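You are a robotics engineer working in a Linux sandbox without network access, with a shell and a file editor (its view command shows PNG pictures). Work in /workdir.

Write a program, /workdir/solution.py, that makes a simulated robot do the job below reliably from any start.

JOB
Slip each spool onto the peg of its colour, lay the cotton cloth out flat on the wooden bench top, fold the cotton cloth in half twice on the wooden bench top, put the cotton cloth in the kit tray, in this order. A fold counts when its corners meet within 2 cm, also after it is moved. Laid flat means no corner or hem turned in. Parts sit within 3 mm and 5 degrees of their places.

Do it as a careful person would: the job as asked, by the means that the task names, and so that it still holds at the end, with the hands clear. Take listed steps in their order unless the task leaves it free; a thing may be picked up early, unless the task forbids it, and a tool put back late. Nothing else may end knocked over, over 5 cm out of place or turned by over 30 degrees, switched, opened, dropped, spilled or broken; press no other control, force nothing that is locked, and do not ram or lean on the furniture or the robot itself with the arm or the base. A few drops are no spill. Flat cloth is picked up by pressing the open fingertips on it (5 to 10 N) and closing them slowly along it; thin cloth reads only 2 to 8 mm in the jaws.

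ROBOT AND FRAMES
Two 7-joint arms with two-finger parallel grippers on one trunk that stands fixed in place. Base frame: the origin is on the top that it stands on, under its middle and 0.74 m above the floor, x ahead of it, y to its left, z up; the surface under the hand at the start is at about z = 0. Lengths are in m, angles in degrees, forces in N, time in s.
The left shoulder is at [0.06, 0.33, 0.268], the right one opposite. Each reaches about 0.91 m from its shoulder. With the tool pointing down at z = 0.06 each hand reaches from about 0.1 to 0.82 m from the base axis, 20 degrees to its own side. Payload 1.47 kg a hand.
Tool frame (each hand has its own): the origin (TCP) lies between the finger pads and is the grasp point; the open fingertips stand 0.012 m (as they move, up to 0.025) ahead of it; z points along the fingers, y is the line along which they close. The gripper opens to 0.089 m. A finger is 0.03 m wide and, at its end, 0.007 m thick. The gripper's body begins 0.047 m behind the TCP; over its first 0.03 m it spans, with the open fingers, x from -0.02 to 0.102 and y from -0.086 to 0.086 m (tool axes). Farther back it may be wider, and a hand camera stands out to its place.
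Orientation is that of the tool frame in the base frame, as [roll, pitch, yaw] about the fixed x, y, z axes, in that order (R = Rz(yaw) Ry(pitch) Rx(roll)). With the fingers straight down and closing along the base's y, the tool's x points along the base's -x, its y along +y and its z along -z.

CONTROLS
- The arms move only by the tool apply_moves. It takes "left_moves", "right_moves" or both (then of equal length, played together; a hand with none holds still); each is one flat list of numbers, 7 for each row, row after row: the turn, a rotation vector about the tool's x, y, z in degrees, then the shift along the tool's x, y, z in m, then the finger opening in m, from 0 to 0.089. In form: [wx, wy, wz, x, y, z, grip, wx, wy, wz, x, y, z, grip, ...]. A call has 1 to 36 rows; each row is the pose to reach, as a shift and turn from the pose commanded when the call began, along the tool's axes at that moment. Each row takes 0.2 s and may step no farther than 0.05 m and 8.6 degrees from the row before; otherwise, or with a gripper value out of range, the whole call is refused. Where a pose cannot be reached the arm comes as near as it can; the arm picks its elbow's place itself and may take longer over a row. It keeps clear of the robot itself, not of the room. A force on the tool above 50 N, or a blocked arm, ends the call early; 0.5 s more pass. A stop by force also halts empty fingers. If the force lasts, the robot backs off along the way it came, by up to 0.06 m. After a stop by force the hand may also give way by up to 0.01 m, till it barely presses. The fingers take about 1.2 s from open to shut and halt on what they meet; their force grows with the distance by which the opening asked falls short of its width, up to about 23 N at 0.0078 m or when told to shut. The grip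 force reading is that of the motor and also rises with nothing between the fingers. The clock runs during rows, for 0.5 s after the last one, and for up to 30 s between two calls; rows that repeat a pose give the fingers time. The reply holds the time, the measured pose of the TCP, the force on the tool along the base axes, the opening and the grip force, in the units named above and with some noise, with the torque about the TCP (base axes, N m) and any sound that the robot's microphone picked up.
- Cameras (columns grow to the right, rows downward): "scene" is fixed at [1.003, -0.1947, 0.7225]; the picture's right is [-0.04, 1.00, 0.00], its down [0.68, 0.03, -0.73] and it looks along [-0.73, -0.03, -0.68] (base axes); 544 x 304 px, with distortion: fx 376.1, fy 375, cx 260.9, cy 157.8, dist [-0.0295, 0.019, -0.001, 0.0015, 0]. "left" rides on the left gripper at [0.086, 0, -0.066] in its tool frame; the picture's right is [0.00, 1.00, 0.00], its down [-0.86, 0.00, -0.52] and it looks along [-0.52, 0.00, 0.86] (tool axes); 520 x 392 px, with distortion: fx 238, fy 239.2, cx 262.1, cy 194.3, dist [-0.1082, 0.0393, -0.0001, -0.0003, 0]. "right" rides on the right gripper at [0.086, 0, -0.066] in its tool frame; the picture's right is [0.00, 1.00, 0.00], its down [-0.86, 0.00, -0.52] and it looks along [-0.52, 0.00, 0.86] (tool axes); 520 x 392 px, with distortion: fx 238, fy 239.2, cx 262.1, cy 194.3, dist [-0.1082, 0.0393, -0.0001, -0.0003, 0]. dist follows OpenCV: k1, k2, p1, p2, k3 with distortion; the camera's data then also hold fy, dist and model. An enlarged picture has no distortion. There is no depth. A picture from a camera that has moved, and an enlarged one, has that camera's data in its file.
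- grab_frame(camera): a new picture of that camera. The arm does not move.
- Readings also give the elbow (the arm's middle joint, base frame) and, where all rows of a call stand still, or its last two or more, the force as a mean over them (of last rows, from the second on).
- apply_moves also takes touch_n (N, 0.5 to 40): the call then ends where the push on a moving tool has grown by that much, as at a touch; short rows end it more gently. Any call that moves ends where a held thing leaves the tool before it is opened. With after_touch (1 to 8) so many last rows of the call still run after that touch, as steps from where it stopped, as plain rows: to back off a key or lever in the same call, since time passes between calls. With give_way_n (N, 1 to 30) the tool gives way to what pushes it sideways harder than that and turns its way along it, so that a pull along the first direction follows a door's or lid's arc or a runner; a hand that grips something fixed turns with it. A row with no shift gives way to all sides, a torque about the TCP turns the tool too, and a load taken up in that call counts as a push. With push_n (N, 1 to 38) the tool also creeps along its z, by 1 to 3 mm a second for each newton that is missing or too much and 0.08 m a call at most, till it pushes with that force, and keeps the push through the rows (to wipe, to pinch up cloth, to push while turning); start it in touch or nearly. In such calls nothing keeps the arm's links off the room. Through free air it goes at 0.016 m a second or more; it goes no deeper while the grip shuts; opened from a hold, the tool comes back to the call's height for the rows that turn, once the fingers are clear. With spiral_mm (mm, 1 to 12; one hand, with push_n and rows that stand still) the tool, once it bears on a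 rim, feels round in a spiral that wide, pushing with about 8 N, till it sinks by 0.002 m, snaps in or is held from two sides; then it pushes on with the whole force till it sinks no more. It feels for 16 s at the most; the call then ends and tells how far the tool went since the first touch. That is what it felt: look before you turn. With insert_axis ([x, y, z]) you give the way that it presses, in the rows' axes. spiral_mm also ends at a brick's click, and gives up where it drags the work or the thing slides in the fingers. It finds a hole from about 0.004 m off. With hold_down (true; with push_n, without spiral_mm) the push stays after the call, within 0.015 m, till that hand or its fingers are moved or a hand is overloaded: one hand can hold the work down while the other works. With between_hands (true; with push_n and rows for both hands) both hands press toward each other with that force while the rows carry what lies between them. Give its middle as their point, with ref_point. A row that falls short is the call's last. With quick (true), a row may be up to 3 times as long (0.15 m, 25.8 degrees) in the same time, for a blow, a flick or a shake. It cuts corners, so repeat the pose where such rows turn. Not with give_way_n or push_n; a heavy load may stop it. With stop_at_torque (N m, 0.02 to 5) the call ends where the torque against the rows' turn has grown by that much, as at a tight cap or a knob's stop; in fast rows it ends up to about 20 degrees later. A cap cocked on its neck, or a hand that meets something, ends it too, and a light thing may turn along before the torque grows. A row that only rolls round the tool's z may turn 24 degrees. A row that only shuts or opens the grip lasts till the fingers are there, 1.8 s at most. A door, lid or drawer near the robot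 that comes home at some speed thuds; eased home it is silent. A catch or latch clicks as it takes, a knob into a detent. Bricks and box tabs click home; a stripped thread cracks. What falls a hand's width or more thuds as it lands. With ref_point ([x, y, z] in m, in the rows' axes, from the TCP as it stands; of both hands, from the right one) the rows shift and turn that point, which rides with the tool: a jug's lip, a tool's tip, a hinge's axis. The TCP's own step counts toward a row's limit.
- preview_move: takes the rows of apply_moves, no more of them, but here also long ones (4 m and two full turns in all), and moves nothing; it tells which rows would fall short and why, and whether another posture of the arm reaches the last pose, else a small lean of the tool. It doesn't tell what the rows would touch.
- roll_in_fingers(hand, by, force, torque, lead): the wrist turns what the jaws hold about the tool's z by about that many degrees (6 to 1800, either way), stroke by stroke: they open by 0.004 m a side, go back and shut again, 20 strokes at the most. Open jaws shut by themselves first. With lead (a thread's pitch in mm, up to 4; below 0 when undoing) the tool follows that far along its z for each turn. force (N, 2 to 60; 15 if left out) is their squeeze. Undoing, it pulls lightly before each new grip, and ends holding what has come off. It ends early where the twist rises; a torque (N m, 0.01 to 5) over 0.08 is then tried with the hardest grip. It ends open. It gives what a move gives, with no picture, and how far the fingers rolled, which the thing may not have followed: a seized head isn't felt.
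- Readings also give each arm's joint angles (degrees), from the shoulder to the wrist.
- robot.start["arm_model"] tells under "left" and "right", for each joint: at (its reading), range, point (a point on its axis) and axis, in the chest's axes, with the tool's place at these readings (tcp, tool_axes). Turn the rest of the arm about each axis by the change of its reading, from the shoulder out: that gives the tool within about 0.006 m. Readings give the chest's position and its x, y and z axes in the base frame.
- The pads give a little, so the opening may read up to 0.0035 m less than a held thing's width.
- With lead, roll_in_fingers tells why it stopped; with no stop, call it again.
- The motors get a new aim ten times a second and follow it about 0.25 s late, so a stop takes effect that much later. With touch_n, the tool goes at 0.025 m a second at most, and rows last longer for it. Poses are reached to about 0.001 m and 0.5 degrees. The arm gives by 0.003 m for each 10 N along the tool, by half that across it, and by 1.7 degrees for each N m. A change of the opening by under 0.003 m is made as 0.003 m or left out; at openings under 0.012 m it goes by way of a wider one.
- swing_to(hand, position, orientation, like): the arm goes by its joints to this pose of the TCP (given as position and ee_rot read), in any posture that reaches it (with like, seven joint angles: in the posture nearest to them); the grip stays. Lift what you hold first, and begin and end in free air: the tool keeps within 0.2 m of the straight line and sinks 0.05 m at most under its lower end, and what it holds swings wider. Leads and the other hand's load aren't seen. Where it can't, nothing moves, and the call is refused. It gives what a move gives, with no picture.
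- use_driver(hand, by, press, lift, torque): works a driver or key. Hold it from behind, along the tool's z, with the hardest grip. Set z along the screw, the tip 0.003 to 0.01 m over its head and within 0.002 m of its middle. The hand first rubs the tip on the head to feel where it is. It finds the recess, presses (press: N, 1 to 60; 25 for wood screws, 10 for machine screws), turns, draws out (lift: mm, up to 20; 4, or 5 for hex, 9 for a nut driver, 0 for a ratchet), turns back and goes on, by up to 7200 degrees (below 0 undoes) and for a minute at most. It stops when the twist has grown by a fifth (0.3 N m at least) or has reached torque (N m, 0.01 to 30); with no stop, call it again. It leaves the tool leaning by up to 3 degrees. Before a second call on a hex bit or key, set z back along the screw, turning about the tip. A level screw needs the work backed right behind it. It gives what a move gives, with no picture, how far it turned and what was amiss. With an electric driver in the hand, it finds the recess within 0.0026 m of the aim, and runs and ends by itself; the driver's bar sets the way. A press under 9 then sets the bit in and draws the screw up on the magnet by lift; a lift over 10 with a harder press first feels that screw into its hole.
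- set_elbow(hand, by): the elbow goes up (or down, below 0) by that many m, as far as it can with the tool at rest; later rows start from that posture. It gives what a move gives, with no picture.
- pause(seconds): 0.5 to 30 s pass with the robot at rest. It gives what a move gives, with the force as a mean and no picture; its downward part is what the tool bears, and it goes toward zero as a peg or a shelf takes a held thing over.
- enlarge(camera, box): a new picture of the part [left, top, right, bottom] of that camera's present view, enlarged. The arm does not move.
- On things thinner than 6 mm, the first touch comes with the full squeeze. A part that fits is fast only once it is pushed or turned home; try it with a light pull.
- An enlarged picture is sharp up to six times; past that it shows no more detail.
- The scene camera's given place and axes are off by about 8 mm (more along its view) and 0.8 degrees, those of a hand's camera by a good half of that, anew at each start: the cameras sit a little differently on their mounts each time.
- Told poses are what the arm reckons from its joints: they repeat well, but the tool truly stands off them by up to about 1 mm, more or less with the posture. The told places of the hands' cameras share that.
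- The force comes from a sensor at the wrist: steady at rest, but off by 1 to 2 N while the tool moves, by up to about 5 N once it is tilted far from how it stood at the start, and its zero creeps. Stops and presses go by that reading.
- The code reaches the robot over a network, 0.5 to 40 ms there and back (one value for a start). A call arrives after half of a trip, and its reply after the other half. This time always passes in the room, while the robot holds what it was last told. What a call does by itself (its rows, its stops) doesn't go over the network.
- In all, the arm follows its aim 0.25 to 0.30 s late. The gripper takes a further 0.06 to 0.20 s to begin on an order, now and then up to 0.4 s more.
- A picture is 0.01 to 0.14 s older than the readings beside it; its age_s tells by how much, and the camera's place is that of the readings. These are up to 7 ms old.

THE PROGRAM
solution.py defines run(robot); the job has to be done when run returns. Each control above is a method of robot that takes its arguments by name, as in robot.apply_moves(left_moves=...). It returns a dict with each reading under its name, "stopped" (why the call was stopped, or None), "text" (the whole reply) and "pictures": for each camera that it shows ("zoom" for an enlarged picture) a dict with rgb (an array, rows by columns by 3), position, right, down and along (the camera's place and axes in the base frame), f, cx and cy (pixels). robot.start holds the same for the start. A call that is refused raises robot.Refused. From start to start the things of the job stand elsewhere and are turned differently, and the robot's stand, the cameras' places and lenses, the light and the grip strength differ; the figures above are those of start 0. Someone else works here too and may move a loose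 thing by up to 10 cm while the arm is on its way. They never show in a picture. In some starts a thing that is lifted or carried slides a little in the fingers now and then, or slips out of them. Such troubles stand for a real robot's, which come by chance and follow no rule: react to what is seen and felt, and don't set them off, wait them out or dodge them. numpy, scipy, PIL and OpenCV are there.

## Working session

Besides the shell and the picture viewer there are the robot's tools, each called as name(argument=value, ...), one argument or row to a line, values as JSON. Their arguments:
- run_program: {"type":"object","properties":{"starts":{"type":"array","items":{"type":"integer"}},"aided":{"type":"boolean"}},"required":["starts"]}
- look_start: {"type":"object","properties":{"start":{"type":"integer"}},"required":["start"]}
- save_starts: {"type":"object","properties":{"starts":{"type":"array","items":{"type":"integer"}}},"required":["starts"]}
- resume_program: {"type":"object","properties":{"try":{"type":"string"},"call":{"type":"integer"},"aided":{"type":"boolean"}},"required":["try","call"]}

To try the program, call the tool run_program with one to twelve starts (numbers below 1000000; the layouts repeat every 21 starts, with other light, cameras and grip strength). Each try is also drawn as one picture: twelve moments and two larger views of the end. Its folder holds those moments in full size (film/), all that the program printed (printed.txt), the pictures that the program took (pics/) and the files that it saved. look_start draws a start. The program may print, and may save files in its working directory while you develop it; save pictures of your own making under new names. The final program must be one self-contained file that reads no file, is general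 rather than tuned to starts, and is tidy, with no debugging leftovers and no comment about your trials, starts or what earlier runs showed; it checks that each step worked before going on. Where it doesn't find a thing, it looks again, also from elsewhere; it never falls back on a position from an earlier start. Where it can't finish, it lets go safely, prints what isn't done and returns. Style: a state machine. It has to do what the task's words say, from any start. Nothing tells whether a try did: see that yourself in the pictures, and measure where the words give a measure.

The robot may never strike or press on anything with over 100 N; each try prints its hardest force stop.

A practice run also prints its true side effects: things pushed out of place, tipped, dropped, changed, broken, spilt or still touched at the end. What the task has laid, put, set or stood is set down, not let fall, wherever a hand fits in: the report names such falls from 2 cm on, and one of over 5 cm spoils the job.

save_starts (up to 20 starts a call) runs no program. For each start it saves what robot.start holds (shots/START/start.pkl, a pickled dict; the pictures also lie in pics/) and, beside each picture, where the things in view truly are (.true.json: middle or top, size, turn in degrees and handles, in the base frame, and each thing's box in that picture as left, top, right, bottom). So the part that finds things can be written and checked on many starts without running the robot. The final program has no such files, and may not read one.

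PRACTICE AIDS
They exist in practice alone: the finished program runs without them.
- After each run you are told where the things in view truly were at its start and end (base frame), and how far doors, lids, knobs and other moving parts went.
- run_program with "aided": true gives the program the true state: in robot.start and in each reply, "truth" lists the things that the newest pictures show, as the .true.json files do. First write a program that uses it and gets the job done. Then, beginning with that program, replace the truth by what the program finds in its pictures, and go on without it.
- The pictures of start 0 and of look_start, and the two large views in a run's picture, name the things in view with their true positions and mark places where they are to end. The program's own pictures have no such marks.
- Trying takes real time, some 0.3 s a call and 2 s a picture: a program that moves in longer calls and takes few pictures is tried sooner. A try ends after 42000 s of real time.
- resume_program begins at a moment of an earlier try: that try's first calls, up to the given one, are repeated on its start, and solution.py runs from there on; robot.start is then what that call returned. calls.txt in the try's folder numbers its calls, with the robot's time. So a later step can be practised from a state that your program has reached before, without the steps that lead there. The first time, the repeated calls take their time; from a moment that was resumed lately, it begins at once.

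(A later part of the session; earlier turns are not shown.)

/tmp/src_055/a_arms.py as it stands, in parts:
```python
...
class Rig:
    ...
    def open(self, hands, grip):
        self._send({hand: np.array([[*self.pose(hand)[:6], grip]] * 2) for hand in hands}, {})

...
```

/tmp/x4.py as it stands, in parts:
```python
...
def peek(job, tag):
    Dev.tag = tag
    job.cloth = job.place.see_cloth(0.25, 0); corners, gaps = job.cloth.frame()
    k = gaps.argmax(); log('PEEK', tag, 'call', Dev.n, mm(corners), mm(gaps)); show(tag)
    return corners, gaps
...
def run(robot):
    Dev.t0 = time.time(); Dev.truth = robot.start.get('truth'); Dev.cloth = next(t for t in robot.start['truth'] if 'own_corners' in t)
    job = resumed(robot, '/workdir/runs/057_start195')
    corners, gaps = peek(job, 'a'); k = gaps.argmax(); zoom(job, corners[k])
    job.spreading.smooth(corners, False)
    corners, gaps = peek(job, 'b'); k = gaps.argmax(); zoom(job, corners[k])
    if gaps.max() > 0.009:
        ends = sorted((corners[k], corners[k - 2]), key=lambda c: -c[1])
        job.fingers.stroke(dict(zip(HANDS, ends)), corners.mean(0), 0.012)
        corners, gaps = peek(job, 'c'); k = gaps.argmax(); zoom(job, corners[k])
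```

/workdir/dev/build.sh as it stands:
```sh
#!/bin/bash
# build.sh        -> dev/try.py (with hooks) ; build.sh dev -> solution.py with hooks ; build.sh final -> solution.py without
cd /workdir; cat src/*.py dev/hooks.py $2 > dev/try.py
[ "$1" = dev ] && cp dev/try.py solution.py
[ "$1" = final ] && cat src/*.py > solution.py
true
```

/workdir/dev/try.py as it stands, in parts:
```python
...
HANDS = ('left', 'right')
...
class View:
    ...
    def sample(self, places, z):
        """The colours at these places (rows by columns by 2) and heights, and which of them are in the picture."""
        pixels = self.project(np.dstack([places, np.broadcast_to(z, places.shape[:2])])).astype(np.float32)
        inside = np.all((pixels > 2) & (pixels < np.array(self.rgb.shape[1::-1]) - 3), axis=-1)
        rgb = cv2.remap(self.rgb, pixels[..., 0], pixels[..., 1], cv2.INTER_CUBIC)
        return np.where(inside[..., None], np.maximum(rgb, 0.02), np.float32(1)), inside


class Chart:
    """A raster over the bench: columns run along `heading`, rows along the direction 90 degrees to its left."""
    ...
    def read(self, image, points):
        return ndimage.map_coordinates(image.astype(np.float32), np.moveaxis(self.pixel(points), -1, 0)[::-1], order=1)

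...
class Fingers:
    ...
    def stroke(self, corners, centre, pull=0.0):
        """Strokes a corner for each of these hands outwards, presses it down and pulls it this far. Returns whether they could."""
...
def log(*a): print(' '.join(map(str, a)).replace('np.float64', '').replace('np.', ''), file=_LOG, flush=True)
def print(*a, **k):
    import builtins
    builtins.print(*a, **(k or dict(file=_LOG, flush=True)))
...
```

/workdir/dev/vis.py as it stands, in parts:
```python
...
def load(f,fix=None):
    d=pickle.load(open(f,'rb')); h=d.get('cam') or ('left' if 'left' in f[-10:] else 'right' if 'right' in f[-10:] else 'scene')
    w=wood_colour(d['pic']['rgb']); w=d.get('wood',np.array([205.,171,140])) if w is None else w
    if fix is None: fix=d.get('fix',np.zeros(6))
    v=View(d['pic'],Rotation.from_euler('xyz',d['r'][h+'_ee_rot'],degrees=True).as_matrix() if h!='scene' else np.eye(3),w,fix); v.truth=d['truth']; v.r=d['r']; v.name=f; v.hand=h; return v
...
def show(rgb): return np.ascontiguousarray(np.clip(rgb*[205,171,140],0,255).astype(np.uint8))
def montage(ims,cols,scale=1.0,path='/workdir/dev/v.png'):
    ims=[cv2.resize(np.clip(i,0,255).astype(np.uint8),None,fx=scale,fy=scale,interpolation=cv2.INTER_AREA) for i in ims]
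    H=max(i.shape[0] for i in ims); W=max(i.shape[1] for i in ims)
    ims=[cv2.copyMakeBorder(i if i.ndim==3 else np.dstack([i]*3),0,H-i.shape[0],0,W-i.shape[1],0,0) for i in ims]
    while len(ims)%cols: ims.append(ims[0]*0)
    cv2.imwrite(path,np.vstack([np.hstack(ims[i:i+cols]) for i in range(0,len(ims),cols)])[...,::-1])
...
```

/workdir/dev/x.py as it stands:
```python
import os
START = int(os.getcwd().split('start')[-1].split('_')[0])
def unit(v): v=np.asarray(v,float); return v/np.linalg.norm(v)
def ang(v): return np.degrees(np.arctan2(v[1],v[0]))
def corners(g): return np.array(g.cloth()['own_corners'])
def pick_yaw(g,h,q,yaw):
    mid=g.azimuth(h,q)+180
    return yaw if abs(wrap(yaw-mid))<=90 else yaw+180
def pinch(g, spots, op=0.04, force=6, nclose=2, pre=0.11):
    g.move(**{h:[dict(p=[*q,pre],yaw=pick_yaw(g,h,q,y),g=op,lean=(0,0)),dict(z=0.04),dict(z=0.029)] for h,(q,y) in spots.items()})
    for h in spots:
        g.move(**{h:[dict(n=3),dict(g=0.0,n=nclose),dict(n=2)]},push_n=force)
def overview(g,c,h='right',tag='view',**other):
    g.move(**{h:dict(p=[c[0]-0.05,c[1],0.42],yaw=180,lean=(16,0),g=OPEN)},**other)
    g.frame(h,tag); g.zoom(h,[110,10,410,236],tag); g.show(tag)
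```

```bash
cd /workdir; grep -E "^(PEEK|TRUE|STROKE)" runs/059_start195/log.txt | cut -c1-220; ls runs/059_start195/k*; cd dev; python3 - <<'E'
from vis import *
ims=[]
for f in sorted(glob.glob('/workdir/runs/059_start195/k*_[abc]_right.pkl')):
    v=load(f)
    ch=Chart([0.535,-0.235],0.04,0.0002,-90); im=show(v.sample(ch.points,0.003)[0])[::-1].copy(); cv2.putText(im,f[-20:],(3,13),0,0.5,(0,0,0),1); ims.append(im)
montage(ims,3,1.0)
E
```

```text
PEEK a call 4 [[553, -253], [554, 99], [198, 100], [198, -254]] [15, 6, 3, 2]
TRUE a call 4 [[198, -256, 1], [536, -239, 10], [552, 97, 3], [200, 101, 1]] open 0.99 top 0.011 spread [339, 500]
STROKE (True, {'left': [554, 99], 'right': [198, -254]}, 'pull', 0, '')
STROKE (True, {'left': [198, 100], 'right': [553, -253]}, 'pull', 2, '')
PEEK b call 31 [[552, -255], [555, 98], [199, 100], [197, -253]] [5, 7, 3, 2]
TRUE b call 31 [[198, -255, 1], [545, -250, 13], [552, 97, 2], [200, 102, 1]] open 1.0 top 0.013 spread [347, 499]
runs/059_start195/k001__left.pkl
runs/059_start195/k002__right.pkl
runs/059_start195/k004_a_right.pkl
runs/059_start195/k006_a_right.pkl
runs/059_start195/k008_a_right.pkl
runs/059_start195/k031_b_right.pkl
runs/059_start195/k034_b_left.pkl
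runs/059_start195/k036_b_left.pkl
```

View /workdir/dev/v.png

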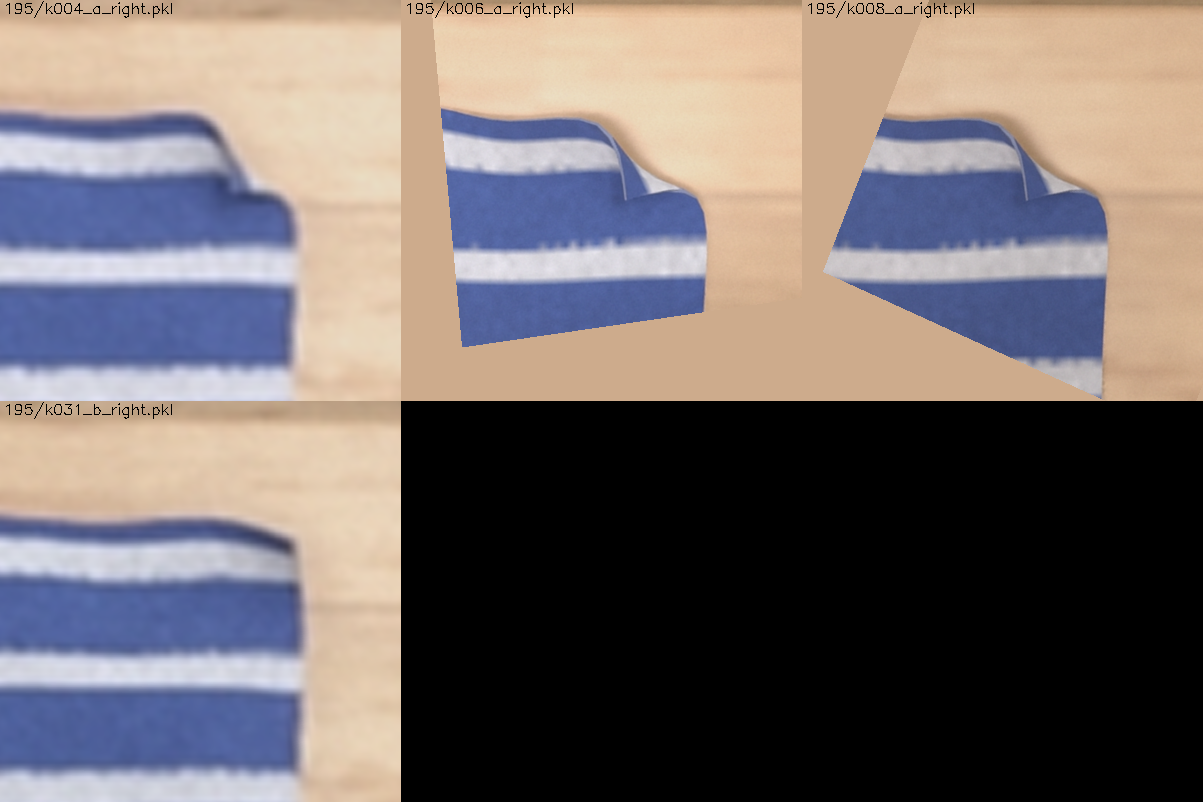

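```bash
cd /workdir; grep -E "^  \[" runs/059_start195/log.txt | sed -n '14,40p' | cut -c1-170; python3 - <<'E'
s=open('/tmp/x4.py').read()
s=s[:s.index("    corners, gaps = peek(job, 'a')")]+'''    corners, gaps = peek(job, 'a')
    for tag in 'bcde':
        k = np.argmax(corners @ [1, -1]); ends = sorted((corners[k], corners[k - 2]), key=lambda c: -c[1])
        job.fingers.stroke(dict(zip(HANDS, ends)), corners.mean(0), 0.002)
        corners, gaps = peek(job, tag)
'''
open('/tmp/x4.py','w').write(s)
E
dev/build.sh dev /tmp/x4.py; cat > /tmp/curl.py <<'E'
import sys,glob,re,numpy as np
R=[]
for run in sys.argv[1:]:
    for d in sorted(glob.glob(f'/workdir/runs/{run}_start*'),key=lambda d:int(d.split('start')[-1])):
        L=open(d+'/log.txt').read().splitlines(); seq=[]
        for l in L:
            if l.startswith('SEEN'): seen=l
            if l.startswith('TRUE inspect'):
                C=np.array(eval(re.search(r'(\[\[.*\]\])',l).group(1))); m=re.search(r"'gaps', (\[.*?\])",seen)
                seq.append((seen.split('->')[1].strip(),C[:,2].tolist(),eval(m.group(1)) if m else None,l.split('open')[1].strip()))
        for a,b in zip(seq,seq[1:]):
            if a[0]=='smooth': R.append((max(b[1]),f"{run}_{d.split('start')[1]:>3} before z {a[1]} gaps {a[2]} after z {b[1]} gaps {b[2]} {b[3]} {b[0]}"))
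for k,r in sorted(R): print(r)
E
python3 /tmp/curl.py 044 045 049 052 054 057
```

```text
  [15] t=471.8 l p=[0.5481, 0.0914, 0.0255] o=[-136, 0, 0] F=[-0.8, 1.0, 4.9] w=0.0 gf=22.9 j=[25, 30, 1, 111, -1, 38, 71] push_n=4.85 
  [15] t=471.8 r p=[0.2056, -0.2472, 0.0294] o=[-135, -17, -17] F=[0.1, -0.9, 5.8] w=0.0 gf=22.5 j=[35, -13, -1, 169, -6, 48, -6] push_n=4.85 
  [16] t=473.0 l p=[0.5471, 0.0916, 0.1065] o=[-136, 0, 0] F=[-0.4, 0.6, -0.8] w=0.0 gf=22.5 j=[25, 22, 1, 110, -1, 49, 71]  
  [16] t=473.0 r p=[0.204, -0.2476, 0.1081] o=[-135, -19, -18] F=[0.1, 0.2, -0.4] w=0.0 gf=22.5 j=[35, -29, 0, 164, -4, 71, -8]  
  [17] t=474.1 l p=[0.5469, 0.092, 0.1609] o=[-136, 0, 0] F=[-0.5, 0.1, -0.5] w=0.0 gf=22.8 j=[25, 17, 1, 106, -1, 56, 71]  
  [18] t=475.0 r p=[0.2044, -0.2477, 0.1606] o=[-135, -23, -21] F=[0.4, 0.1, -0.5] w=0.0 gf=22.8 j=[35, -28, 0, 155, -4, 85, -8]  
  [19] t=477.0 r swing p=[0.5263, -0.2264, 0.16] o=[135, 0, 0] F=[0.5, -0.2, 0.1] w=0.0 gf=22.5 j=[17, 6, -5, 122, 1, 52, 57]  
  [20] t=479.0 l swing p=[0.224, 0.0737, 0.1599] o=[135, 0, 0] F=[-0.2, 0.0, -0.5] w=0.0 gf=23.1 j=[58, -28, -1, 155, 0, 53, 13]  
  [21] t=480.0 l p=[0.2256, 0.0729, 0.0998] o=[135, 0, 0] F=[-0.2, 0.1, -0.7] w=0.0 gf=23.3 j=[57, -19, 0, 160, 0, 40, 13]  
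  [21] t=480.0 r p=[0.5255, -0.2269, 0.0998] o=[135, 0, 0] F=[0.8, -0.1, 0.3] w=0.0 gf=23.6 j=[12, 12, 0, 125, 0, 43, 58]  
  [22] t=481.7 l p=[0.205, 0.0927, 0.032] o=[135, 0, 0] F=[-0.3, 0.0, -0.2] w=0.0 gf=22.1 j=[58, -10, 1, 168, 1, 22, 13]  
  [22] t=481.7 r p=[0.5458, -0.2467, 0.0314] o=[135, 0, 0] F=[0.3, 0.2, -0.2] w=0.0 gf=22.4 j=[10, 22, 0, 123, 1, 34, 54]  
  [23] t=483.1 l p=[0.2053, 0.0924, 0.0253] o=[135, 0, 0] F=[-0.5, 0.5, 3.1] w=0.0 gf=22.8 j=[58, -8, 1, 168, 1, 20, 13] push_n=4.8 
  [23] t=483.1 r p=[0.5461, -0.2465, 0.026] o=[135, 0, 0] F=[-0.8, -0.3, 4.6] w=0.0 gf=22.4 j=[10, 23, 0, 123, 1, 33, 54] push_n=4.8 
  [24] t=484.6 l p=[0.2047, 0.0931, 0.0254] o=[135, 0, 0] F=[0.6, -0.4, 4.0] w=0.0 gf=23.2 j=[58, -9, 1, 168, 1, 20, 13] push_n=4.8 
  [24] t=484.6 r p=[0.5477, -0.2476, 0.0258] o=[135, 0, 0] F=[-0.8, 0.9, 4.1] w=0.0 gf=22.9 j=[10, 24, 0, 123, 1, 33, 54] push_n=4.8 
  [25] t=485.8 l p=[0.2036, 0.095, 0.1077] o=[135, 0, 0] F=[0.2, -0.1, -0.4] w=0.0 gf=22.1 j=[57, -28, 2, 165, 1, 43, 13]  
  [25] t=485.8 r p=[0.5472, -0.2478, 0.1073] o=[135, 0, 0] F=[0.5, 0.1, -0.2] w=0.0 gf=23.0 j=[10, 14, 0, 121, 0, 45, 54]  
  [26] t=486.9 r p=[0.5467, -0.2482, 0.1607] o=[135, 0, 0] F=[0.9, 0.0, -0.3] w=0.0 gf=22.6 j=[10, 9, -1, 118, 0, 53, 54]  
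  [27] t=487.9 l p=[0.2045, 0.0951, 0.1602] o=[135, -4, 7] F=[-0.3, -0.2, -0.6] w=0.0 gf=23.1 j=[56, -28, 2, 153, 1, 62, 13]  
  [28] t=490.6 l swing p=[0.4782, 0.365, 0.2702] o=[-175, 0, 0] F=[-0.4, -0.2, -0.3] w=0.0 gf=22.7 j=[-4, -11, -1, 122, 0, 69, 0]  
  [29] t=492.2 r swing p=[0.3119, -0.0758, 0.442] o=[180, 18, 0] F=[0.4, 0.2, 0.1] w=0.0 gf=22.2 j=[54, -29, 0, 113, -14, 86, 54]  
  [30] t=494.3 l p=[0.4783, 0.3683, 0.2698] o=[-175, 0, 0] F=[-0.2, 0.1, -0.6] w=0.0884 gf=0.0 j=[-4, -11, -1, 122, 0, 69, 0]  
  [30] t=494.3 r p=[0.3133, -0.0768, 0.4407] o=[-180, 17, 0] F=[0.6, 0.6, 0.0] w=0.0884 gf=0.1 j=[54, -28, 0, 112, -14, 87, 54]  
  [32] t=497.2 r swing p=[0.4783, -0.3657, 0.2708] o=[175, 0, 0] F=[0.4, 0.1, 0.0] w=0.0884 gf=0.1 j=[-4, -11, -1, 122, 0, 69, 0]  
  [33] t=499.5 l swing p=[0.4973, 0.1273, 0.1619] o=[155, 16, -7] F=[0.0, 0.6, -0.7] w=0.0884 gf=0.1 j=[11, -2, 14, 137, 1, 28, -1]  
  [35] t=502.8 l swing p=[0.5014, 0.0623, 0.1619] o=[-145, 14, 10] F=[-0.4, 0.5, -0.4] w=0.0884 gf=0.1 j=[32, 10, 5, 119, -23, 48, 86]  
045_149 before z [1, 1, 1, 1] gaps [5, 4, 1, 1] after z [1, 1, 1, 1] gaps [3, 2, 1, 0] 1.0 top 0.005 spread [357, 507] fold_once
045_153 before z [1, 1, 1, 1] gaps [5, 5, 4, 4] after z [1, 1, 1, 1] gaps [5, 4, 4, 4] 1.0 top 0.008 spread [352, 501] fold_once
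045_154 before z [1, 1, 1, 1] gaps [3, 2, 1, 3] after z [1, 1, 1, 1] gaps [3, 2, 0, 2] 0.99 top 0.004 spread [356, 503] fold_once
045_161 before z [1, 1, 1, 1] gaps [3, 6, 1, 2] after z [1, 1, 1, 1] gaps [2, 2, 0, 1] 1.0 top 0.005 spread [355, 504] fold_once
045_171 before z [1, 1, 1, 1] gaps [3, 6, 8, 2] after z [1, 1, 1, 1] gaps [3, 6, 10, 2] 0.98 top 0.017 spread [339, 496] spread
049_156 before z [1, 1, 1, 1] gaps [2, 3, 0, 1] after z [1, 1, 1, 1] gaps [1, 1, 0, 1] 1.0 top 0.005 spread [357, 507] fold_once
049_157 before z [1, 1, 1, 1] gaps [2, 3, 1, 3] after z [1, 1, 1, 1] gaps [1, 1, 0, 2] 1.0 top 0.004 spread [357, 508] haul
052_172 before z [1, 1, 1, 1] gaps [6, 4, 4, 5] after z [1, 1, 1, 1] gaps [4, 2, 3, 2] 1.0 top 0.005 spread [351, 502] fold_once
052_178 before z [1, 1, 1, 1] gaps [2, 5, 1, 3] after z [1, 1, 1, 1] gaps [1, 4, 1, 1] 1.0 top 0.005 spread [355, 504] fold_once
054_143 before z [1, 1, 1, 1] gaps [3, 5, 3, 3] after z [1, 1, 1, 1] gaps [3, 6, 3, 3] 1.0 top 0.005 spread [353, 503] fold_once
054_175 before z [1, 1, 1, 1] gaps [2, 4, 1, 4] after z [1, 1, 1, 1] gaps [2, 4, 0, 1] 1.0 top 0.005 spread [355, 504] fold_once
057_196 before z [1, 1, 1, 1] gaps [3, 2, 1, 3] after z [1, 1, 1, 1] gaps [2, 1, 1, 2] 1.0 top 0.009 spread [356, 503] fold_once
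044_142 before z [1, 2, 1, 1] gaps [7, 2, 0, 1] after z [1, 2, 1, 1] gaps [5, 0, 1, 1] 1.0 top 0.007 spread [356, 506] fold_once
045_168 before z [1, 4, 1, 1] gaps [3, 3, 1, 3] after z [1, 2, 1, 1] gaps [3, 3, 1, 3] 1.0 top 0.009 spread [354, 503] fold_once
045_171 before z [1, 1, 4, 1] gaps [4, 4, 3, 4] after z [1, 1, 2, 1] gaps [3, 3, 2, 2] 0.97 top 0.017 spread [354, 497] spread
045_171 before z [2, 2, 1, 1] gaps [3, 6, 10, 3] after z [2, 2, 1, 1] gaps [3, 6, 10, 3] 0.97 top 0.017 spread [338, 495] spread
049_155 before z [2, 1, 1, 1] gaps [8, 3, 3, 0] after z [2, 1, 1, 1] gaps [5, 2, 3, 0] 0.98 top 0.005 spread [353, 505] fold_once
049_163 before z [1, 2, 1, 1] gaps [3, 5, 0, 0] after z [1, 2, 1, 1] gaps [1, 4, 1, 1] 1.0 top 0.005 spread [356, 506] fold_once
052_184 before z [1, 1, 1, 2] gaps [7, 4, 2, 1] after z [1, 1, 1, 2] gaps [5, 3, 2, 0] 1.0 top 0.007 spread [353, 503] fold_once
057_200 before z [1, 1, 1, 3] gaps [8, 3, 1, 3] after z [1, 1, 2, 1] gaps [6, 2, 0, 3] 1.0 top 0.008 spread [353, 503] fold_once
045_166 before z [1, 4, 1, 1] gaps [2, 5, 3, 4] after z [1, 3, 1, 1] gaps [1, 3, 1, 1] 1.0 top 0.006 spread [354, 503] fold_once
045_171 before z [1, 1, 2, 1] gaps [6, 7, 2, 2] after z [1, 1, 3, 1] gaps [5, 4, 3, 2] 0.98 top 0.016 spread [353, 497] spread
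045_171 before z [1, 1, 5, 1] gaps [8, 6, 2, 4] after z [1, 1, 3, 1] gaps [6, 3, 3, 2] 0.98 top 0.017 spread [352, 497] spread
045_171 before z [1, 3, 1, 1] gaps [7, 4, 3, 1] after z [1, 3, 2, 1] gaps [4, 2, 3, 1] 0.97 top 0.017 spread [349, 499] spread
049_164 before z [1, 1, 3, 1] gaps [2, 4, 14, 1] after z [1, 1, 3, 1] gaps [1, 4, 14, 1] 1.0 top 0.004 spread [341, 506] spread
052_177 before z [1, 1, 1, 7] gaps [3, 7, 4, 3] after z [1, 1, 1, 3] gaps [3, 7, 4, 1] 1.0 top 0.006 spread [350, 501] fold_once
052_183 before z [1, 4, 2, 3] gaps [5, 5, 3, 3] after z [1, 2, 3, 3] gaps [4, 4, 1, 3] 1.0 top 0.012 spread [351, 499] fold_once
057_194 before z [1, 2, 1, 1] gaps [7, 5, 3, 9] after z [1, 3, 1, 1] gaps [4, 5, 2, 7] 1.0 top 0.009 spread [351, 499] fold_once
057_198 before z [4, 1, 1, 1] gaps [4, 1, 3, 4] after z [3, 1, 1, 1] gaps [4, 1, 2, 2] 0.99 top 0.006 spread [356, 504] fold_once
044_139 before z [1, 1, 2, 3] gaps [4, 4, 0, 0] after z [1, 1, 1, 4] gaps [3, 4, 1, 0] 1.0 top 0.007 spread [355, 503] fold_once
045_171 before z [1, 1, 4, 1] gaps [3, 5, 2, 2] after z [1, 1, 4, 1] gaps [3, 5, 3, 2] 0.98 top 0.016 spread [355, 499] spread
045_171 before z [1, 1, 4, 1] gaps [4, 6, 2, 1] after z [1, 1, 4, 1] gaps [4, 4, 1, 2] 0.97 top 0.017 spread [354, 499] spread
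049_164 before z [1, 1, 2, 1] gaps [4, 5, 0, 2] after z [1, 1, 4, 1] gaps [3, 2, 1, 1] 1.0 top 0.004 spread [355, 506] fold_once
052_181 before z [1, 1, 2, 2] gaps [3, 3, 1, 1] after z [1, 1, 2, 4] gaps [2, 3, 1, 1] 1.0 top 0.005 spread [354, 502] fold_once
052_187 before z [1, 5, 1, 1] gaps [4, 5, 1, 3] after z [1, 4, 1, 1] gaps [1, 2, 1, 0] 0.99 top 0.006 spread [356, 506] fold_once
044_ 63 before z [1, 1, 1, 5] gaps [3, 7, 2, 1] after z [1, 1, 1, 5] gaps [3, 6, 3, 0] 0.99 top 0.008 spread [351, 507] fold_once
044_101 before z [1, 6, 1, 1] gaps [2, 6, 1, 0] after z [1, 5, 1, 1] gaps [2, 4, 0, 0] 1.0 top 0.005 spread [355, 503] fold_once
044_137 before z [1, 6, 1, 1] gaps [4, 4, 2, 0] after z [1, 5, 1, 1] gaps [4, 4, 1, 0] 1.0 top 0.006 spread [354, 504] fold_once
045_152 before z [2, 1, 4, 1] gaps [7, 1, 9, 4] after z [2, 1, 5, 1] gaps [5, 0, 4, 0] 1.0 top 0.01 spread [352, 504] fold_once
045_171 before z [1, 1, 5, 1] gaps [3, 6, 2, 1] after z [1, 1, 5, 1] gaps [3, 4, 1, 1] 0.97 top 0.017 spread [354, 499] spread
049_152 before z [3, 1, 3, 5] gaps [4, 2, 5, 3] after z [3, 1, 3, 5] gaps [4, 1, 0, 2] 0.98 top 0.006 spread [352, 499] fold_once
044_143 before z [7, 1, 1, 1] gaps [4, 5, 3, 4] after z [6, 1, 1, 1] gaps [1, 3, 3, 3] 1.0 top 0.007 spread [353, 500] fold_once
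045_171 before z [4, 1, 6, 1] gaps [3, 5, 2, 1] after z [3, 1, 6, 1] gaps [3, 4, 3, 1] 0.99 top 0.016 spread [352, 498] spread
049_158 before z [1, 3, 1, 7] gaps [12, 3, 4, 2] after z [1, 1, 1, 6] gaps [7, 3, 3, 1] 1.0 top 0.01 spread [352, 505] fold_once
049_160 before z [1, 1, 7, 4] gaps [2, 3, 1, 1] after z [1, 1, 5, 6] gaps [2, 2, 1, 1] 1.0 top 0.006 spread [355, 503] fold_once
052_177 before z [1, 1, 1, 5] gaps [6, 6, 10, 6] after z [1, 1, 1, 6] gaps [4, 5, 12, 5] 0.98 top 0.016 spread [346, 493] spread
045_171 before z [1, 8, 7, 1] gaps [3, 6, 5, 0] after z [1, 6, 7, 1] gaps [1, 4, 5, 0] 0.99 top 0.017 spread [355, 499] spread
057_190 before z [1, 8, 1, 1] gaps [4, 5, 1, 0] after z [1, 7, 1, 1] gaps [3, 3, 1, 2] 1.0 top 0.007 spread [355, 504] fold_once
044_136 before z [1, 1, 1, 13] gaps [9, 4, 2, 5] after z [1, 1, 1, 8] gaps [2, 2, 1, 4] 0.99 top 0.008 spread [355, 502] fold_once
044_147 before z [2, 1, 1, 8] gaps [2, 4, 1, 3] after z [2, 1, 3, 8] gaps [1, 3, 3, 1] 1.0 top 0.008 spread [353, 501] fold_once
044_147 before z [7, 1, 4, 8] gaps [5, 2, 1, 0] after z [6, 1, 3, 8] gaps [5, 3, 1, 0] 0.99 top 0.01 spread [351, 504] spread
045_148 before z [1, 8, 1, 1] gaps [3, 4, 1, 0] after z [1, 8, 1, 1] gaps [1, 2, 1, 2] 1.0 top 0.008 spread [355, 506] fold_once
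045_159 before z [1, 9, 1, 1] gaps [3, 7, 1, 3] after z [1, 8, 1, 1] gaps [3, 5, 1, 0] 1.0 top 0.008 spread [355, 503] fold_once
045_171 before z [1, 6, 9, 1] gaps [1, 6, 1, 1] after z [1, 6, 8, 1] gaps [1, 6, 1, 2] 0.97 top 0.017 spread [347, 497] spread
049_162 before z [3, 3, 9, 1] gaps [3, 3, 2, 1] after z [3, 3, 8, 1] gaps [2, 1, 2, 2] 1.0 top 0.008 spread [352, 499] fold_once
052_180 before z [1, 9, 1, 1] gaps [4, 6, 1, 2] after z [1, 8, 1, 1] gaps [3, 4, 0, 0] 1.0 top 0.008 spread [353, 503] fold_once
052_189 before z [1, 9, 8, 1] gaps [2, 6, 2, 4] after z [1, 8, 7, 1] gaps [0, 5, 2, 4] 0.99 top 0.008 spread [352, 501] fold_once
057_201 before z [1, 9, 1, 1] gaps [3, 3, 1, 3] after z [1, 8, 1, 1] gaps [2, 2, 1, 0] 1.0 top 0.008 spread [353, 502] fold_once
044_135 before z [1, 1, 1, 10] gaps [2, 5, 1, 3] after z [1, 1, 1, 9] gaps [2, 4, 1, 4] 1.0 top 0.009 spread [354, 501] fold_once
045_314 before z [1, 11, 1, 1] gaps [5, 3, 1, 1] after z [1, 9, 1, 1] gaps [1, 1, 0, 2] 0.99 top 0.009 spread [352, 505] fold_once
052_186 before z [1, 9, 1, 1] gaps [3, 5, 1, 2] after z [1, 9, 1, 1] gaps [2, 5, 1, 2] 1.0 top 0.009 spread [355, 503] fold_once
057_191 before z [1, 1, 1, 8] gaps [5, 3, 1, 2] after z [1, 1, 1, 9] gaps [2, 1, 0, 1] 1.0 top 0.009 spread [352, 505] fold_once
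057_193 before z [1, 1, 3, 9] gaps [3, 5, 1, 3] after z [1, 1, 3, 9] gaps [2, 4, 1, 2] 1.0 top 0.009 spread [352, 502] fold_once
057_197 before z [1, 1, 1, 10] gaps [3, 4, 5, 2] after z [1, 1, 1, 9] gaps [2, 3, 1, 2] 1.0 top 0.009 spread [354, 505] fold_once
044_141 before z [1, 10, 6, 1] gaps [1, 5, 1, 6] after z [1, 10, 4, 1] gaps [1, 5, 1, 4] 1.0 top 0.01 spread [351, 501] fold_once
049_168 before z [1, 13, 6, 1] gaps [5, 3, 3, 2] after z [1, 10, 5, 1] gaps [5, 0, 1, 1] 1.0 top 0.01 spread [351, 501] fold_once
044_144 before z [1, 13, 1, 1] gaps [1, 1, 1, 1] after z [1, 11, 1, 1] gaps [0, 1, 0, 1] 1.0 top 0.011 spread [356, 506] fold_once
045_168 before z [1, 12, 4, 1] gaps [3, 2, 1, 0] after z [1, 12, 4, 1] gaps [3, 2, 1, 0] 0.98 top 0.015 spread [349, 501] spread
045_168 before z [1, 12, 4, 1] gaps [3, 2, 1, 0] after z [1, 12, 4, 1] gaps [3, 2, 1, 1] 0.98 top 0.015 spread [349, 501] smooth
045_168 before z [1, 12, 4, 1] gaps [3, 2, 1, 1] after z [1, 12, 4, 1] gaps [3, 2, 1, 0] 0.98 top 0.015 spread [349, 501] smooth
049_165 before z [1, 13, 1, 10] gaps [2, 8, 1, 1] after z [1, 12, 1, 6] gaps [2, 3, 1, 0] 1.0 top 0.012 spread [353, 503] fold_once
049_171 before z [7, 1, 1, 15] gaps [3, 4, 3, 5] after z [6, 1, 1, 14] gaps [3, 1, 3, 3] 1.0 top 0.014 spread [350, 499] haul
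057_192 before z [4, 20, 1, 2] gaps [4, 3, 1, 1] after z [3, 14, 1, 2] gaps [2, 0, 0, 3] 0.99 top 0.014 spread [355, 505] fold_once
045_151 before z [1, 17, 3, 13] gaps [6, 6, 2, 2] after z [1, 15, 3, 10] gaps [5, 2, 2, 0] 1.0 top 0.015 spread [350, 497] fold_once
045_152 before z [1, 9, 1, 21] gaps [4, 10, 0, 2] after z [1, 8, 1, 16] gaps [3, 4, 0, 1] 1.0 top 0.016 spread [350, 503] fold_once
044_134 before z [1, 1, 5, 17] gaps [1, 4, 10, 1] after z [1, 1, 3, 17] gaps [1, 2, 2, 1] 1.0 top 0.017 spread [352, 505] fold_once
```

resume_program(
  try="057_start195",
  call=245,
  aided=true,
)

```text
start 195: the program ran to its end; ended at 538 s after 60 calls; force stops 0; side effects: none; picture: runs/060_start195/film.png
truly, at the start (base frame, m): twine spool middle [0.376, 0.237, 0.027], turned 150.0 degrees; twine spool middle [0.416, 0.329, 0.027], turned 150.0 degrees; twine spool middle [0.268, 0.31, 0.027], turned 150.0 degrees; twine spool middle [0.339, 0.385, 0.027], turned 150.0 degrees; cotton cloth middle [0.23, -0.342, 0.025], its own corners [[0.204, -0.465, 0.001], [0.276, -0.387, 0.001], [0.287, -0.361, 0.003], [0.178, -0.259, 0.001]], 24% lying open; wooden bench top top [0.167, 0.18, 0.0], turned 90.0 degrees; kit tray top [0.352, 0.318, 0.006], turned -30.0 degrees; kit tray middle [0.368, 0.345, 0.025], turned -30.0 degrees
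truly, at the end (base frame, m): twine spool middle [0.355, 0.497, 0.027], turned -164.0 degrees; twine spool middle [0.407, 0.467, 0.027], turned 173.0 degrees; twine spool middle [0.459, 0.437, 0.027], turned 172.0 degrees; twine spool middle [0.511, 0.407, 0.027], turned 148.0 degrees; cotton cloth middle [0.377, -0.077, 0.001], its own corners [[0.199, -0.255, 0.001], [0.548, -0.251, 0.015], [0.552, 0.097, 0.002], [0.201, 0.102, 0.001]], 99% lying open; wooden bench top top [0.167, 0.18, 0.0], turned 90.0 degrees; kit tray top [0.353, 0.315, 0.006], turned -30.0 degrees; kit tray middle [0.369, 0.342, 0.025], turned -30.0 degrees
```

```bash
cd /workdir; grep -E "^(PEEK|TRUE|STROKE)" runs/060_start195/log.txt | cut -c1-220; grep -E "^(SEEN|TRUE inspect|TRUE clamp|TRUE landed|CLAMP|STOW)" runs/049_start171/log.txt | tail -18 | cut -c1-200;  grep -E "^(SEEN|TRUE inspect|TRUE clamp|TRUE landed|CLAMP|STOW)" runs/044_start101/log.txt | tail -12 | cut -c1-200
```

```text
PEEK a call 4 [[553, -254], [554, 99], [198, 100], [198, -254]] [15, 6, 3, 3]
TRUE a call 4 [[198, -256, 1], [536, -239, 10], [552, 97, 3], [200, 101, 1]] open 0.99 top 0.011 spread [339, 500]
STROKE (True, {'left': [198, 100], 'right': [553, -254]}, 'pull', 2, '')
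PEEK b call 18 [[552, -254], [554, 98], [198, 100], [198, -254]] [5, 5, 3, 3]
TRUE b call 18 [[198, -256, 1], [546, -250, 14], [552, 97, 2], [200, 102, 1]] open 0.99 top 0.014 spread [348, 500]
STROKE (True, {'left': [198, 100], 'right': [552, -254]}, 'pull', 2, '')
PEEK c call 32 [[553, -254], [553, 98], [198, 100], [198, -254]] [5, 5, 3, 2]
TRUE c call 32 [[198, -256, 1], [546, -250, 15], [552, 97, 2], [200, 102, 1]] open 0.99 top 0.015 spread [348, 500]
STROKE (True, {'left': [198, 100], 'right': [553, -254]}, 'pull', 2, '')
PEEK d call 45 [[553, -254], [553, 99], [198, 100], [198, -254]] [4, 5, 3, 2]
TRUE d call 45 [[198, -256, 1], [547, -251, 15], [552, 97, 2], [200, 101, 1]] open 0.99 top 0.015 spread [349, 500]
STROKE (True, {'left': [198, 100], 'right': [553, -254]}, 'pull', 2, '')
PEEK e call 60 [[554, -254], [554, 99], [200, 101], [198, -253]] [3, 6, 2, 3]
TRUE e call 60 [[199, -255, 1], [548, -251, 15], [552, 97, 2], [201, 102, 1]] open 0.99 top 0.015 spread [349, 499]
TRUE inspect1 call 280 [[607, -142, 1], [610, -144, 1], [252, -146, 1], [254, -147, 1]] open 0.51 top 0.011 spread [4, 358]
SEEN inspect1 area 0.492 cut 0 ('corners', [[642, -145], [642, 32], [288, 29], [289, -146]], 'sides', [353, 176, 354, 175], 'gaps', [10, 5, 2, 3]) -> fold_twice
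TRUE inspect1 call 289 [[637, -141, -13], [643, -140, -11], [290, -146, 1], [291, -147, 1]] open 0.51 top 0.009 spread [6, 353]
TRUE clamp call 295 [[644, -133, 13], [646, -139, 18], [290, -146, 1], [291, -147, 1]] open 0.5 top 0.018 spread [8, 356]
CLAMP (True, {'right': [645, -145], 'left': [642, 32]}, [(0.0023, 23.0), (0.0023, 23.4)])
TRUE landed call 299 [[293, -131, 29], [298, -138, 35], [290, -146, 1], [291, -147, 1]] open 0.26 top 0.035 spread [10, 36]
SEEN inspect2 area 0.245 cut 0 ('corners', [[464, -145], [462, 31], [286, 28], [289, -145]], 'sides', [175, 177, 176, 173], 'gaps', [2, 2, 2, 0]) -> turn_round
TRUE inspect2 call 307 [[290, -139, 11], [290, -146, 11], [289, -146, 1], [290, -147, 1]] open 0.26 top 0.014 spread [7, 13]
SEEN inspect2 area 0.247 cut 0 ('corners', [[626, -125], [586, 44], [414, 6], [454, -168]], 'sides', [177, 173, 176, 179], 'gaps', [1, 0, 3, 2]) -> bring_out
TRUE inspect2 call 318 [[586, 38, 12], [588, 43, 11], [589, 44, 1], [588, 44, 1]] open 0.26 top 0.014 spread [5, 13]
SEEN inspect2 area 0.242 cut 0 ('corners', [[644, -144], [643, 31], [470, 32], [471, -145]], 'sides', [172, 175, 173, 177], 'gaps', [4, 1, 2, 1]) -> stow
TRUE inspect2 call 327 [[646, 27, 2], [649, 31, 0], [641, 32, -14], [632, 31, -17]] open 0.27 top 0.014 spread [10, 24]
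CLAMP (False, arms(15, 22)11)
CLAMP (False, r7pole-3)
CLAMP (True, {'right': [646, -144], 'left': [646, 31]}, [(0.0036, 23.4), (0.0036, 23.1)])
STOW ([320, 332], 67, [157.0, -13.0, -31.0])
SEEN inspect2 area 0.253 cut 0 ('corners', [[356, 220], [429, 386], [265, 454], [194, 294]], 'sides', [179, 182, 178, 174], 'gaps', [2, 3, 1, 0]) -> finish
TRUE inspect2 call 339 [[271, 452, 7], [264, 452, 7], [269, 450, 16], [281, 436, 22]] open 0.26 top 0.023 spread [9, 28]
CLAMP (True, {'right': [644, -143], 'left': [642, 33]}, [(0.0019, 27.9), (0.0024, 28.2)])
TRUE landed call 174 [[288, -148, 2], [290, -137, 36], [282, -132, 32], [291, -145, 1]] open 0.26 top 0.036 spread [10, 36]
SEEN inspect2 area 0.249 cut 0 ('corners', [[453, -145], [455, 34], [275, 31], [280, -143]], 'sides', [174, 179, 180, 173], 'gaps', [1, 1, 2, 1]) -> turn_round
TRUE inspect2 call 182 [[288, -148, 2], [278, -145, 1], [276, -140, 2], [291, -146, 1]] open 0.26 top 0.019 spread [5, 16]
SEEN inspect2 area 0.25 cut 0 ('corners', [[609, -144], [615, 29], [439, 41], [429, -138]], 'sides', [180, 174, 176, 179], 'gaps', [2, 0, 1, 1]) -> bring_out
TRUE inspect2 call 191 [[609, 30, 2], [618, 28, 2], [617, 25, 3], [605, 29, 1]] open 0.26 top 0.019 spread [4, 13]
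SEEN inspect2 area 0.249 cut 0 ('corners', [[648, -140], [647, 34], [470, 38], [470, -142]], 'sides', [178, 174, 177, 180], 'gaps', [2, 1, 1, 1]) -> stow
TRUE inspect2 call 198 [[640, 34, 0], [649, 32, -2], [648, 29, 4], [636, 32, -1]] open 0.27 top 0.019 spread [7, 13]
CLAMP (True, {'right': [650, -140], 'left': [647, 34]}, [(0.0036, 27.7), (0.0032, 28.1)])
STOW ([324, 280], 92, [-177.0, 2.0, -45.0])
SEEN inspect2 area 0.243 cut 0 ('corners', [[389, 178], [398, 359], [209, 361], [236, 185]], 'sides', [153, 182, 189, 179], 'gaps', [1, 2, 8, 1]) -> finish
TRUE inspect2 call 213 [[230, 359, 9], [214, 354, 8], [215, 353, 7], [236, 360, 10]] open 0.24 top 0.038 spread [6, 23]
```

```bash
cd /workdir; wc -l src/*.py; cat src/i_job.py
```

```text
   470 src/a_arms.py
   241 src/b_sight.py
   149 src/c_kit.py
   168 src/d_outline.py
   162 src/e_bench.py
   171 src/f_spools.py
   364 src/g_cloth.py
   287 src/h_folds.py
   145 src/i_job.py
  2157 total


# ---------------------------------------------------------------- the state machine

class Job:
    """Each state is a method that returns the name of the next state; a step with the cloth returns nothing and is followed by 'inspect'."""
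    LIMITS = dict(survey=3, mount_spools=16, feel_edge=6, inspect=160, spread=45, haul=40, smooth=16, fold_once=8, bring_out=24,
                  fold_twice=8, turn_round=6, stow=6, finish=2)
    SHAPES = dict(spread=((0.34, 0.38), (0.342, 0.38), 0.014), flat=((0.342, 0.38), (0.342, 0.38), 0.009),
                  puckered=((0.338, 0.38), (0.342, 0.38), 0.014), strip=((0.165, 0.186), (0.34, 0.372), 0.02),
                  packet=((0.16, 0.19), (0.16, 0.192), 0.02), stowed=((0.13, 0.195), (0.155, 0.205), 0.025))
    FOLDED = 'strip', 'packet', 'stowed'
    PATIENCE = 8

    def __init__(self, robot):
        self.rig = Rig(robot)
        self.place = Workplace(self.rig)
        self.fingers = Fingers(self.rig, self.place)
        self.spreading, self.brink = (part(self.rig, self.place, self.fingers) for part in (Spreading, Brink))
        self.folding, self.stowing = (part(self.rig, self.place, self.fingers, self.brink) for part in (Folding, Stowing))
        self.visits = collections.Counter()
        self.cloth = self.corners = self.ends = None
        self.form, self.failures, self.steps = 'spread', 0, []
        self.done = dict.fromkeys(('spools on their pegs', 'cloth laid quite flat', 'cloth folded twice', 'cloth in the tray'), False)

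    def survey(self):
        self.place.survey(aside=0.03 * (self.visits['survey'] - 1))
        return 'mount_spools'

    def mount_spools(self):
        """A spool in a tight place is moved first; one that lies toppled in the open is stood up last."""
        tray = self.place.see_spools(wide=self.visits['mount_spools'] > 3)
        self.done['spools on their pegs'] = not tray.empty()
        if not tray.empty():
            return 'feel_edge'
        spools, cramped = Spools(self.rig, self.place), tray.cramped()
        if cramped:
            spools.lift_out(cramped[self.visits['mount_spools'] % len(cramped)])
        elif tray.loose:
            while tray.loose:
                spools.mount(tray.loose.pop(0))
        elif tray.toppled:
            spools.stand_up(tray.toppled[0])
        else:
            raise Trouble('a spool is not in view')
        return 'mount_spools'

    def feel_edge(self):
        self.place.feel_front()
        return 'inspect'

    def inspect(self):
        """Looks at the cloth, checks that it has the form that the step before was to give it, and picks the next step."""
        self.cloth = self.place.see_cloth(0.17 if self.form in ('packet', 'stowed') else 0.25, 0 if self.spreading.laid else None)
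        self.place.mind_tray()
        tray, folded = self.place.tray, self.form in self.FOLDED
        overhangs, inside = self.cloth.outline[:, 0].max() > self.rig.front - 0.003, tray.holds(self.cloth.outline)
        if self.form == 'packet' and tray.distance(self.cloth.centre) < 0.04:
            self.form = 'stowed'
        self.corners = self.cloth.rectangle(*self.SHAPES[self.form], droop=0.02 * (overhangs and folded))
        if self.corners is None or self.failures >= 3 or self.form == 'stowed' and not inside:
            if folded:
                self.spreading.expect_layers()
            self.form, self.corners = 'spread', None
        self.done.update({'cloth folded twice': self.form in ('packet', 'stowed'), 'cloth in the tray': inside})
        if self.form == 'stowed':
            return 'finish'
        return self.after_folding() if self.form in self.FOLDED else self.before_folding(overhangs)

    def before_folding(self, overhangs):
        self.done['cloth laid quite flat'] = self.cloth.rectangle(*self.SHAPES['flat']) is not None
        if overhangs and self.failures < 2 and self.steps[-2:] != ['haul'] * 2 and max(self.spreading.hauls(self.cloth).values()) > -0.03:
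            return 'haul'
        return 'spread' if self.corners is None else 'smooth' if self.form == 'spread' else 'fold_once'

    def after_folding(self):
        self.ends = self.brink.ends(self.corners, SIZE if self.form == 'strip' else SIZE / 2)
        if self.steps[-1] == 'fold_twice':
            return 'turn_round'
        if not self.brink.ready(*self.ends, tries=self.steps[-2:].count('bring_out')):
            return 'bring_out'
        return 'fold_twice' if self.form == 'strip' else 'stow'

    def spread(self):
        self.spreading.spread(self.cloth, skip=self.failures % 3)

    def haul(self):
        self.spreading.haul(self.cloth)

    def smooth(self):
        """A small pucker that outlasts many layings and smoothings is put up with."""
        self.spreading.smooth(self.corners, singly=self.failures > 0)
        self.form = 'flat' if self.visits['smooth'] <= 6 else 'puckered'

    def fold_once(self):
        self.folding.first(self.corners)
        self.form = 'strip'

    def bring_out(self):
        self.brink.bring(*self.ends)

    def fold_twice(self):
        self.folding.second(*self.ends)
        self.form = 'packet'

    def turn_round(self):
        self.stowing.turn_round(*self.ends)

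    def stow(self):
        self.stowing.stow(self.ends[1])

    def finish(self):
        self.rig.reach({hand: self.place.parked(hand) for hand in HANDS})
        return 'end'

    def recover(self, state):
        """Lets go of what is held, and returns the state to go on with."""
        early = state in ('survey', 'mount_spools', 'feel_edge')
        with contextlib.suppress(Trouble):
            if early:
                self.rig.rise(HANDS, 0.13)
            else:
                self.failures += 1
                self.fingers.let_go(self.spreading.home())
        return state if early or state == 'finish' else 'inspect'

    def run(self):
        state = 'survey'
        while self.visits[state] < self.LIMITS.get(state, 0) and self.failures < self.PATIENCE:
            self.visits[state] += 1
            try:
                following = getattr(self, state)()
                if following is None:
                    self.steps.append(state)
                    self.failures = 0
                state = following or 'inspect'
            except Trouble as trouble:
                print(f'{state}: {trouble}')
                state = self.recover(state)
        missing = [part for part, done in self.done.items() if not done]
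        print('Not done: ' + ', '.join(missing) if missing else 'The job is done.')


def run(robot):
    Job(robot).run()
```

```bash
cd /workdir; cat dev/build.sh; cat /tmp/x.py; cat dev/dryall.sh; ls dev
```

```text
#!/bin/bash
# build.sh        -> dev/try.py (with hooks) ; build.sh dev -> solution.py with hooks ; build.sh final -> solution.py without
cd /workdir; cat src/*.py dev/hooks.py $2 > dev/try.py
[ "$1" = dev ] && cp dev/try.py solution.py
[ "$1" = final ] && cat src/*.py > solution.py
true
MAX_REAL = 4200
#!/bin/bash
cd /workdir; echo ${@:-$(seq 0 20)} | tr ' ' '\n' | xargs -P 2 -I{} sh -c 'python3 dev/dry.py {} 2>&1 | tail -3' | sort -n
a_arms_old.txt
ample.py
b_sight_old.txt
build.sh
chain.py
comp.py
corner.py
dry.py
dryall.sh
e1.py
e10.py
e11.py
e12.py
e13.py
e14.py
e15.py
e16.py
e17.py
e18.py
e19.py
e2.py
e20.py
e21.py
e22.py
e23.py
e24.py
e25.py
e26.py
e3.py
e38.py
e4.py
e42.py
e5.py
e6.py
e7.py
e8.py
e9.py
edges.py
enter.py
even.py
expc.sh
f1.py
f2.py
fake.py
fake_old.py
flat.py
geo.py
hang.py
hang1.py
hang2.py
hem2.py
hemdata.py
hemfit.py
hemshow.py
hooks.py
hooks_old.py
kin.py
kinO.py
kinS.py
kinT.py
kinU.py
kinV.py
l0.py
land.py
lay.py
layers.py
lays.py
layt.py
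lib0.py
lib12.py
m1.png
m2.png
mid.py
mont.py
nospools.py
notch.py
off.py
offs.py
over.py
resume.py
search2.py
search3.py
segcmp.py
segcmp2.py
seq.py
shear.py
sheet.py
spr.py
spr2.py
spr3.py
stats.py
stopafter.py
stows.py
sum.py
t1.py
t2.py
t3.py
t4.py
t5.py
t6.py
t_cal.py
tags.py
top.py
topple.py
trace.py
try.py
v.png
v1.png
vis.py
why.py
why2.py
world.py
x.py
zc.py
```

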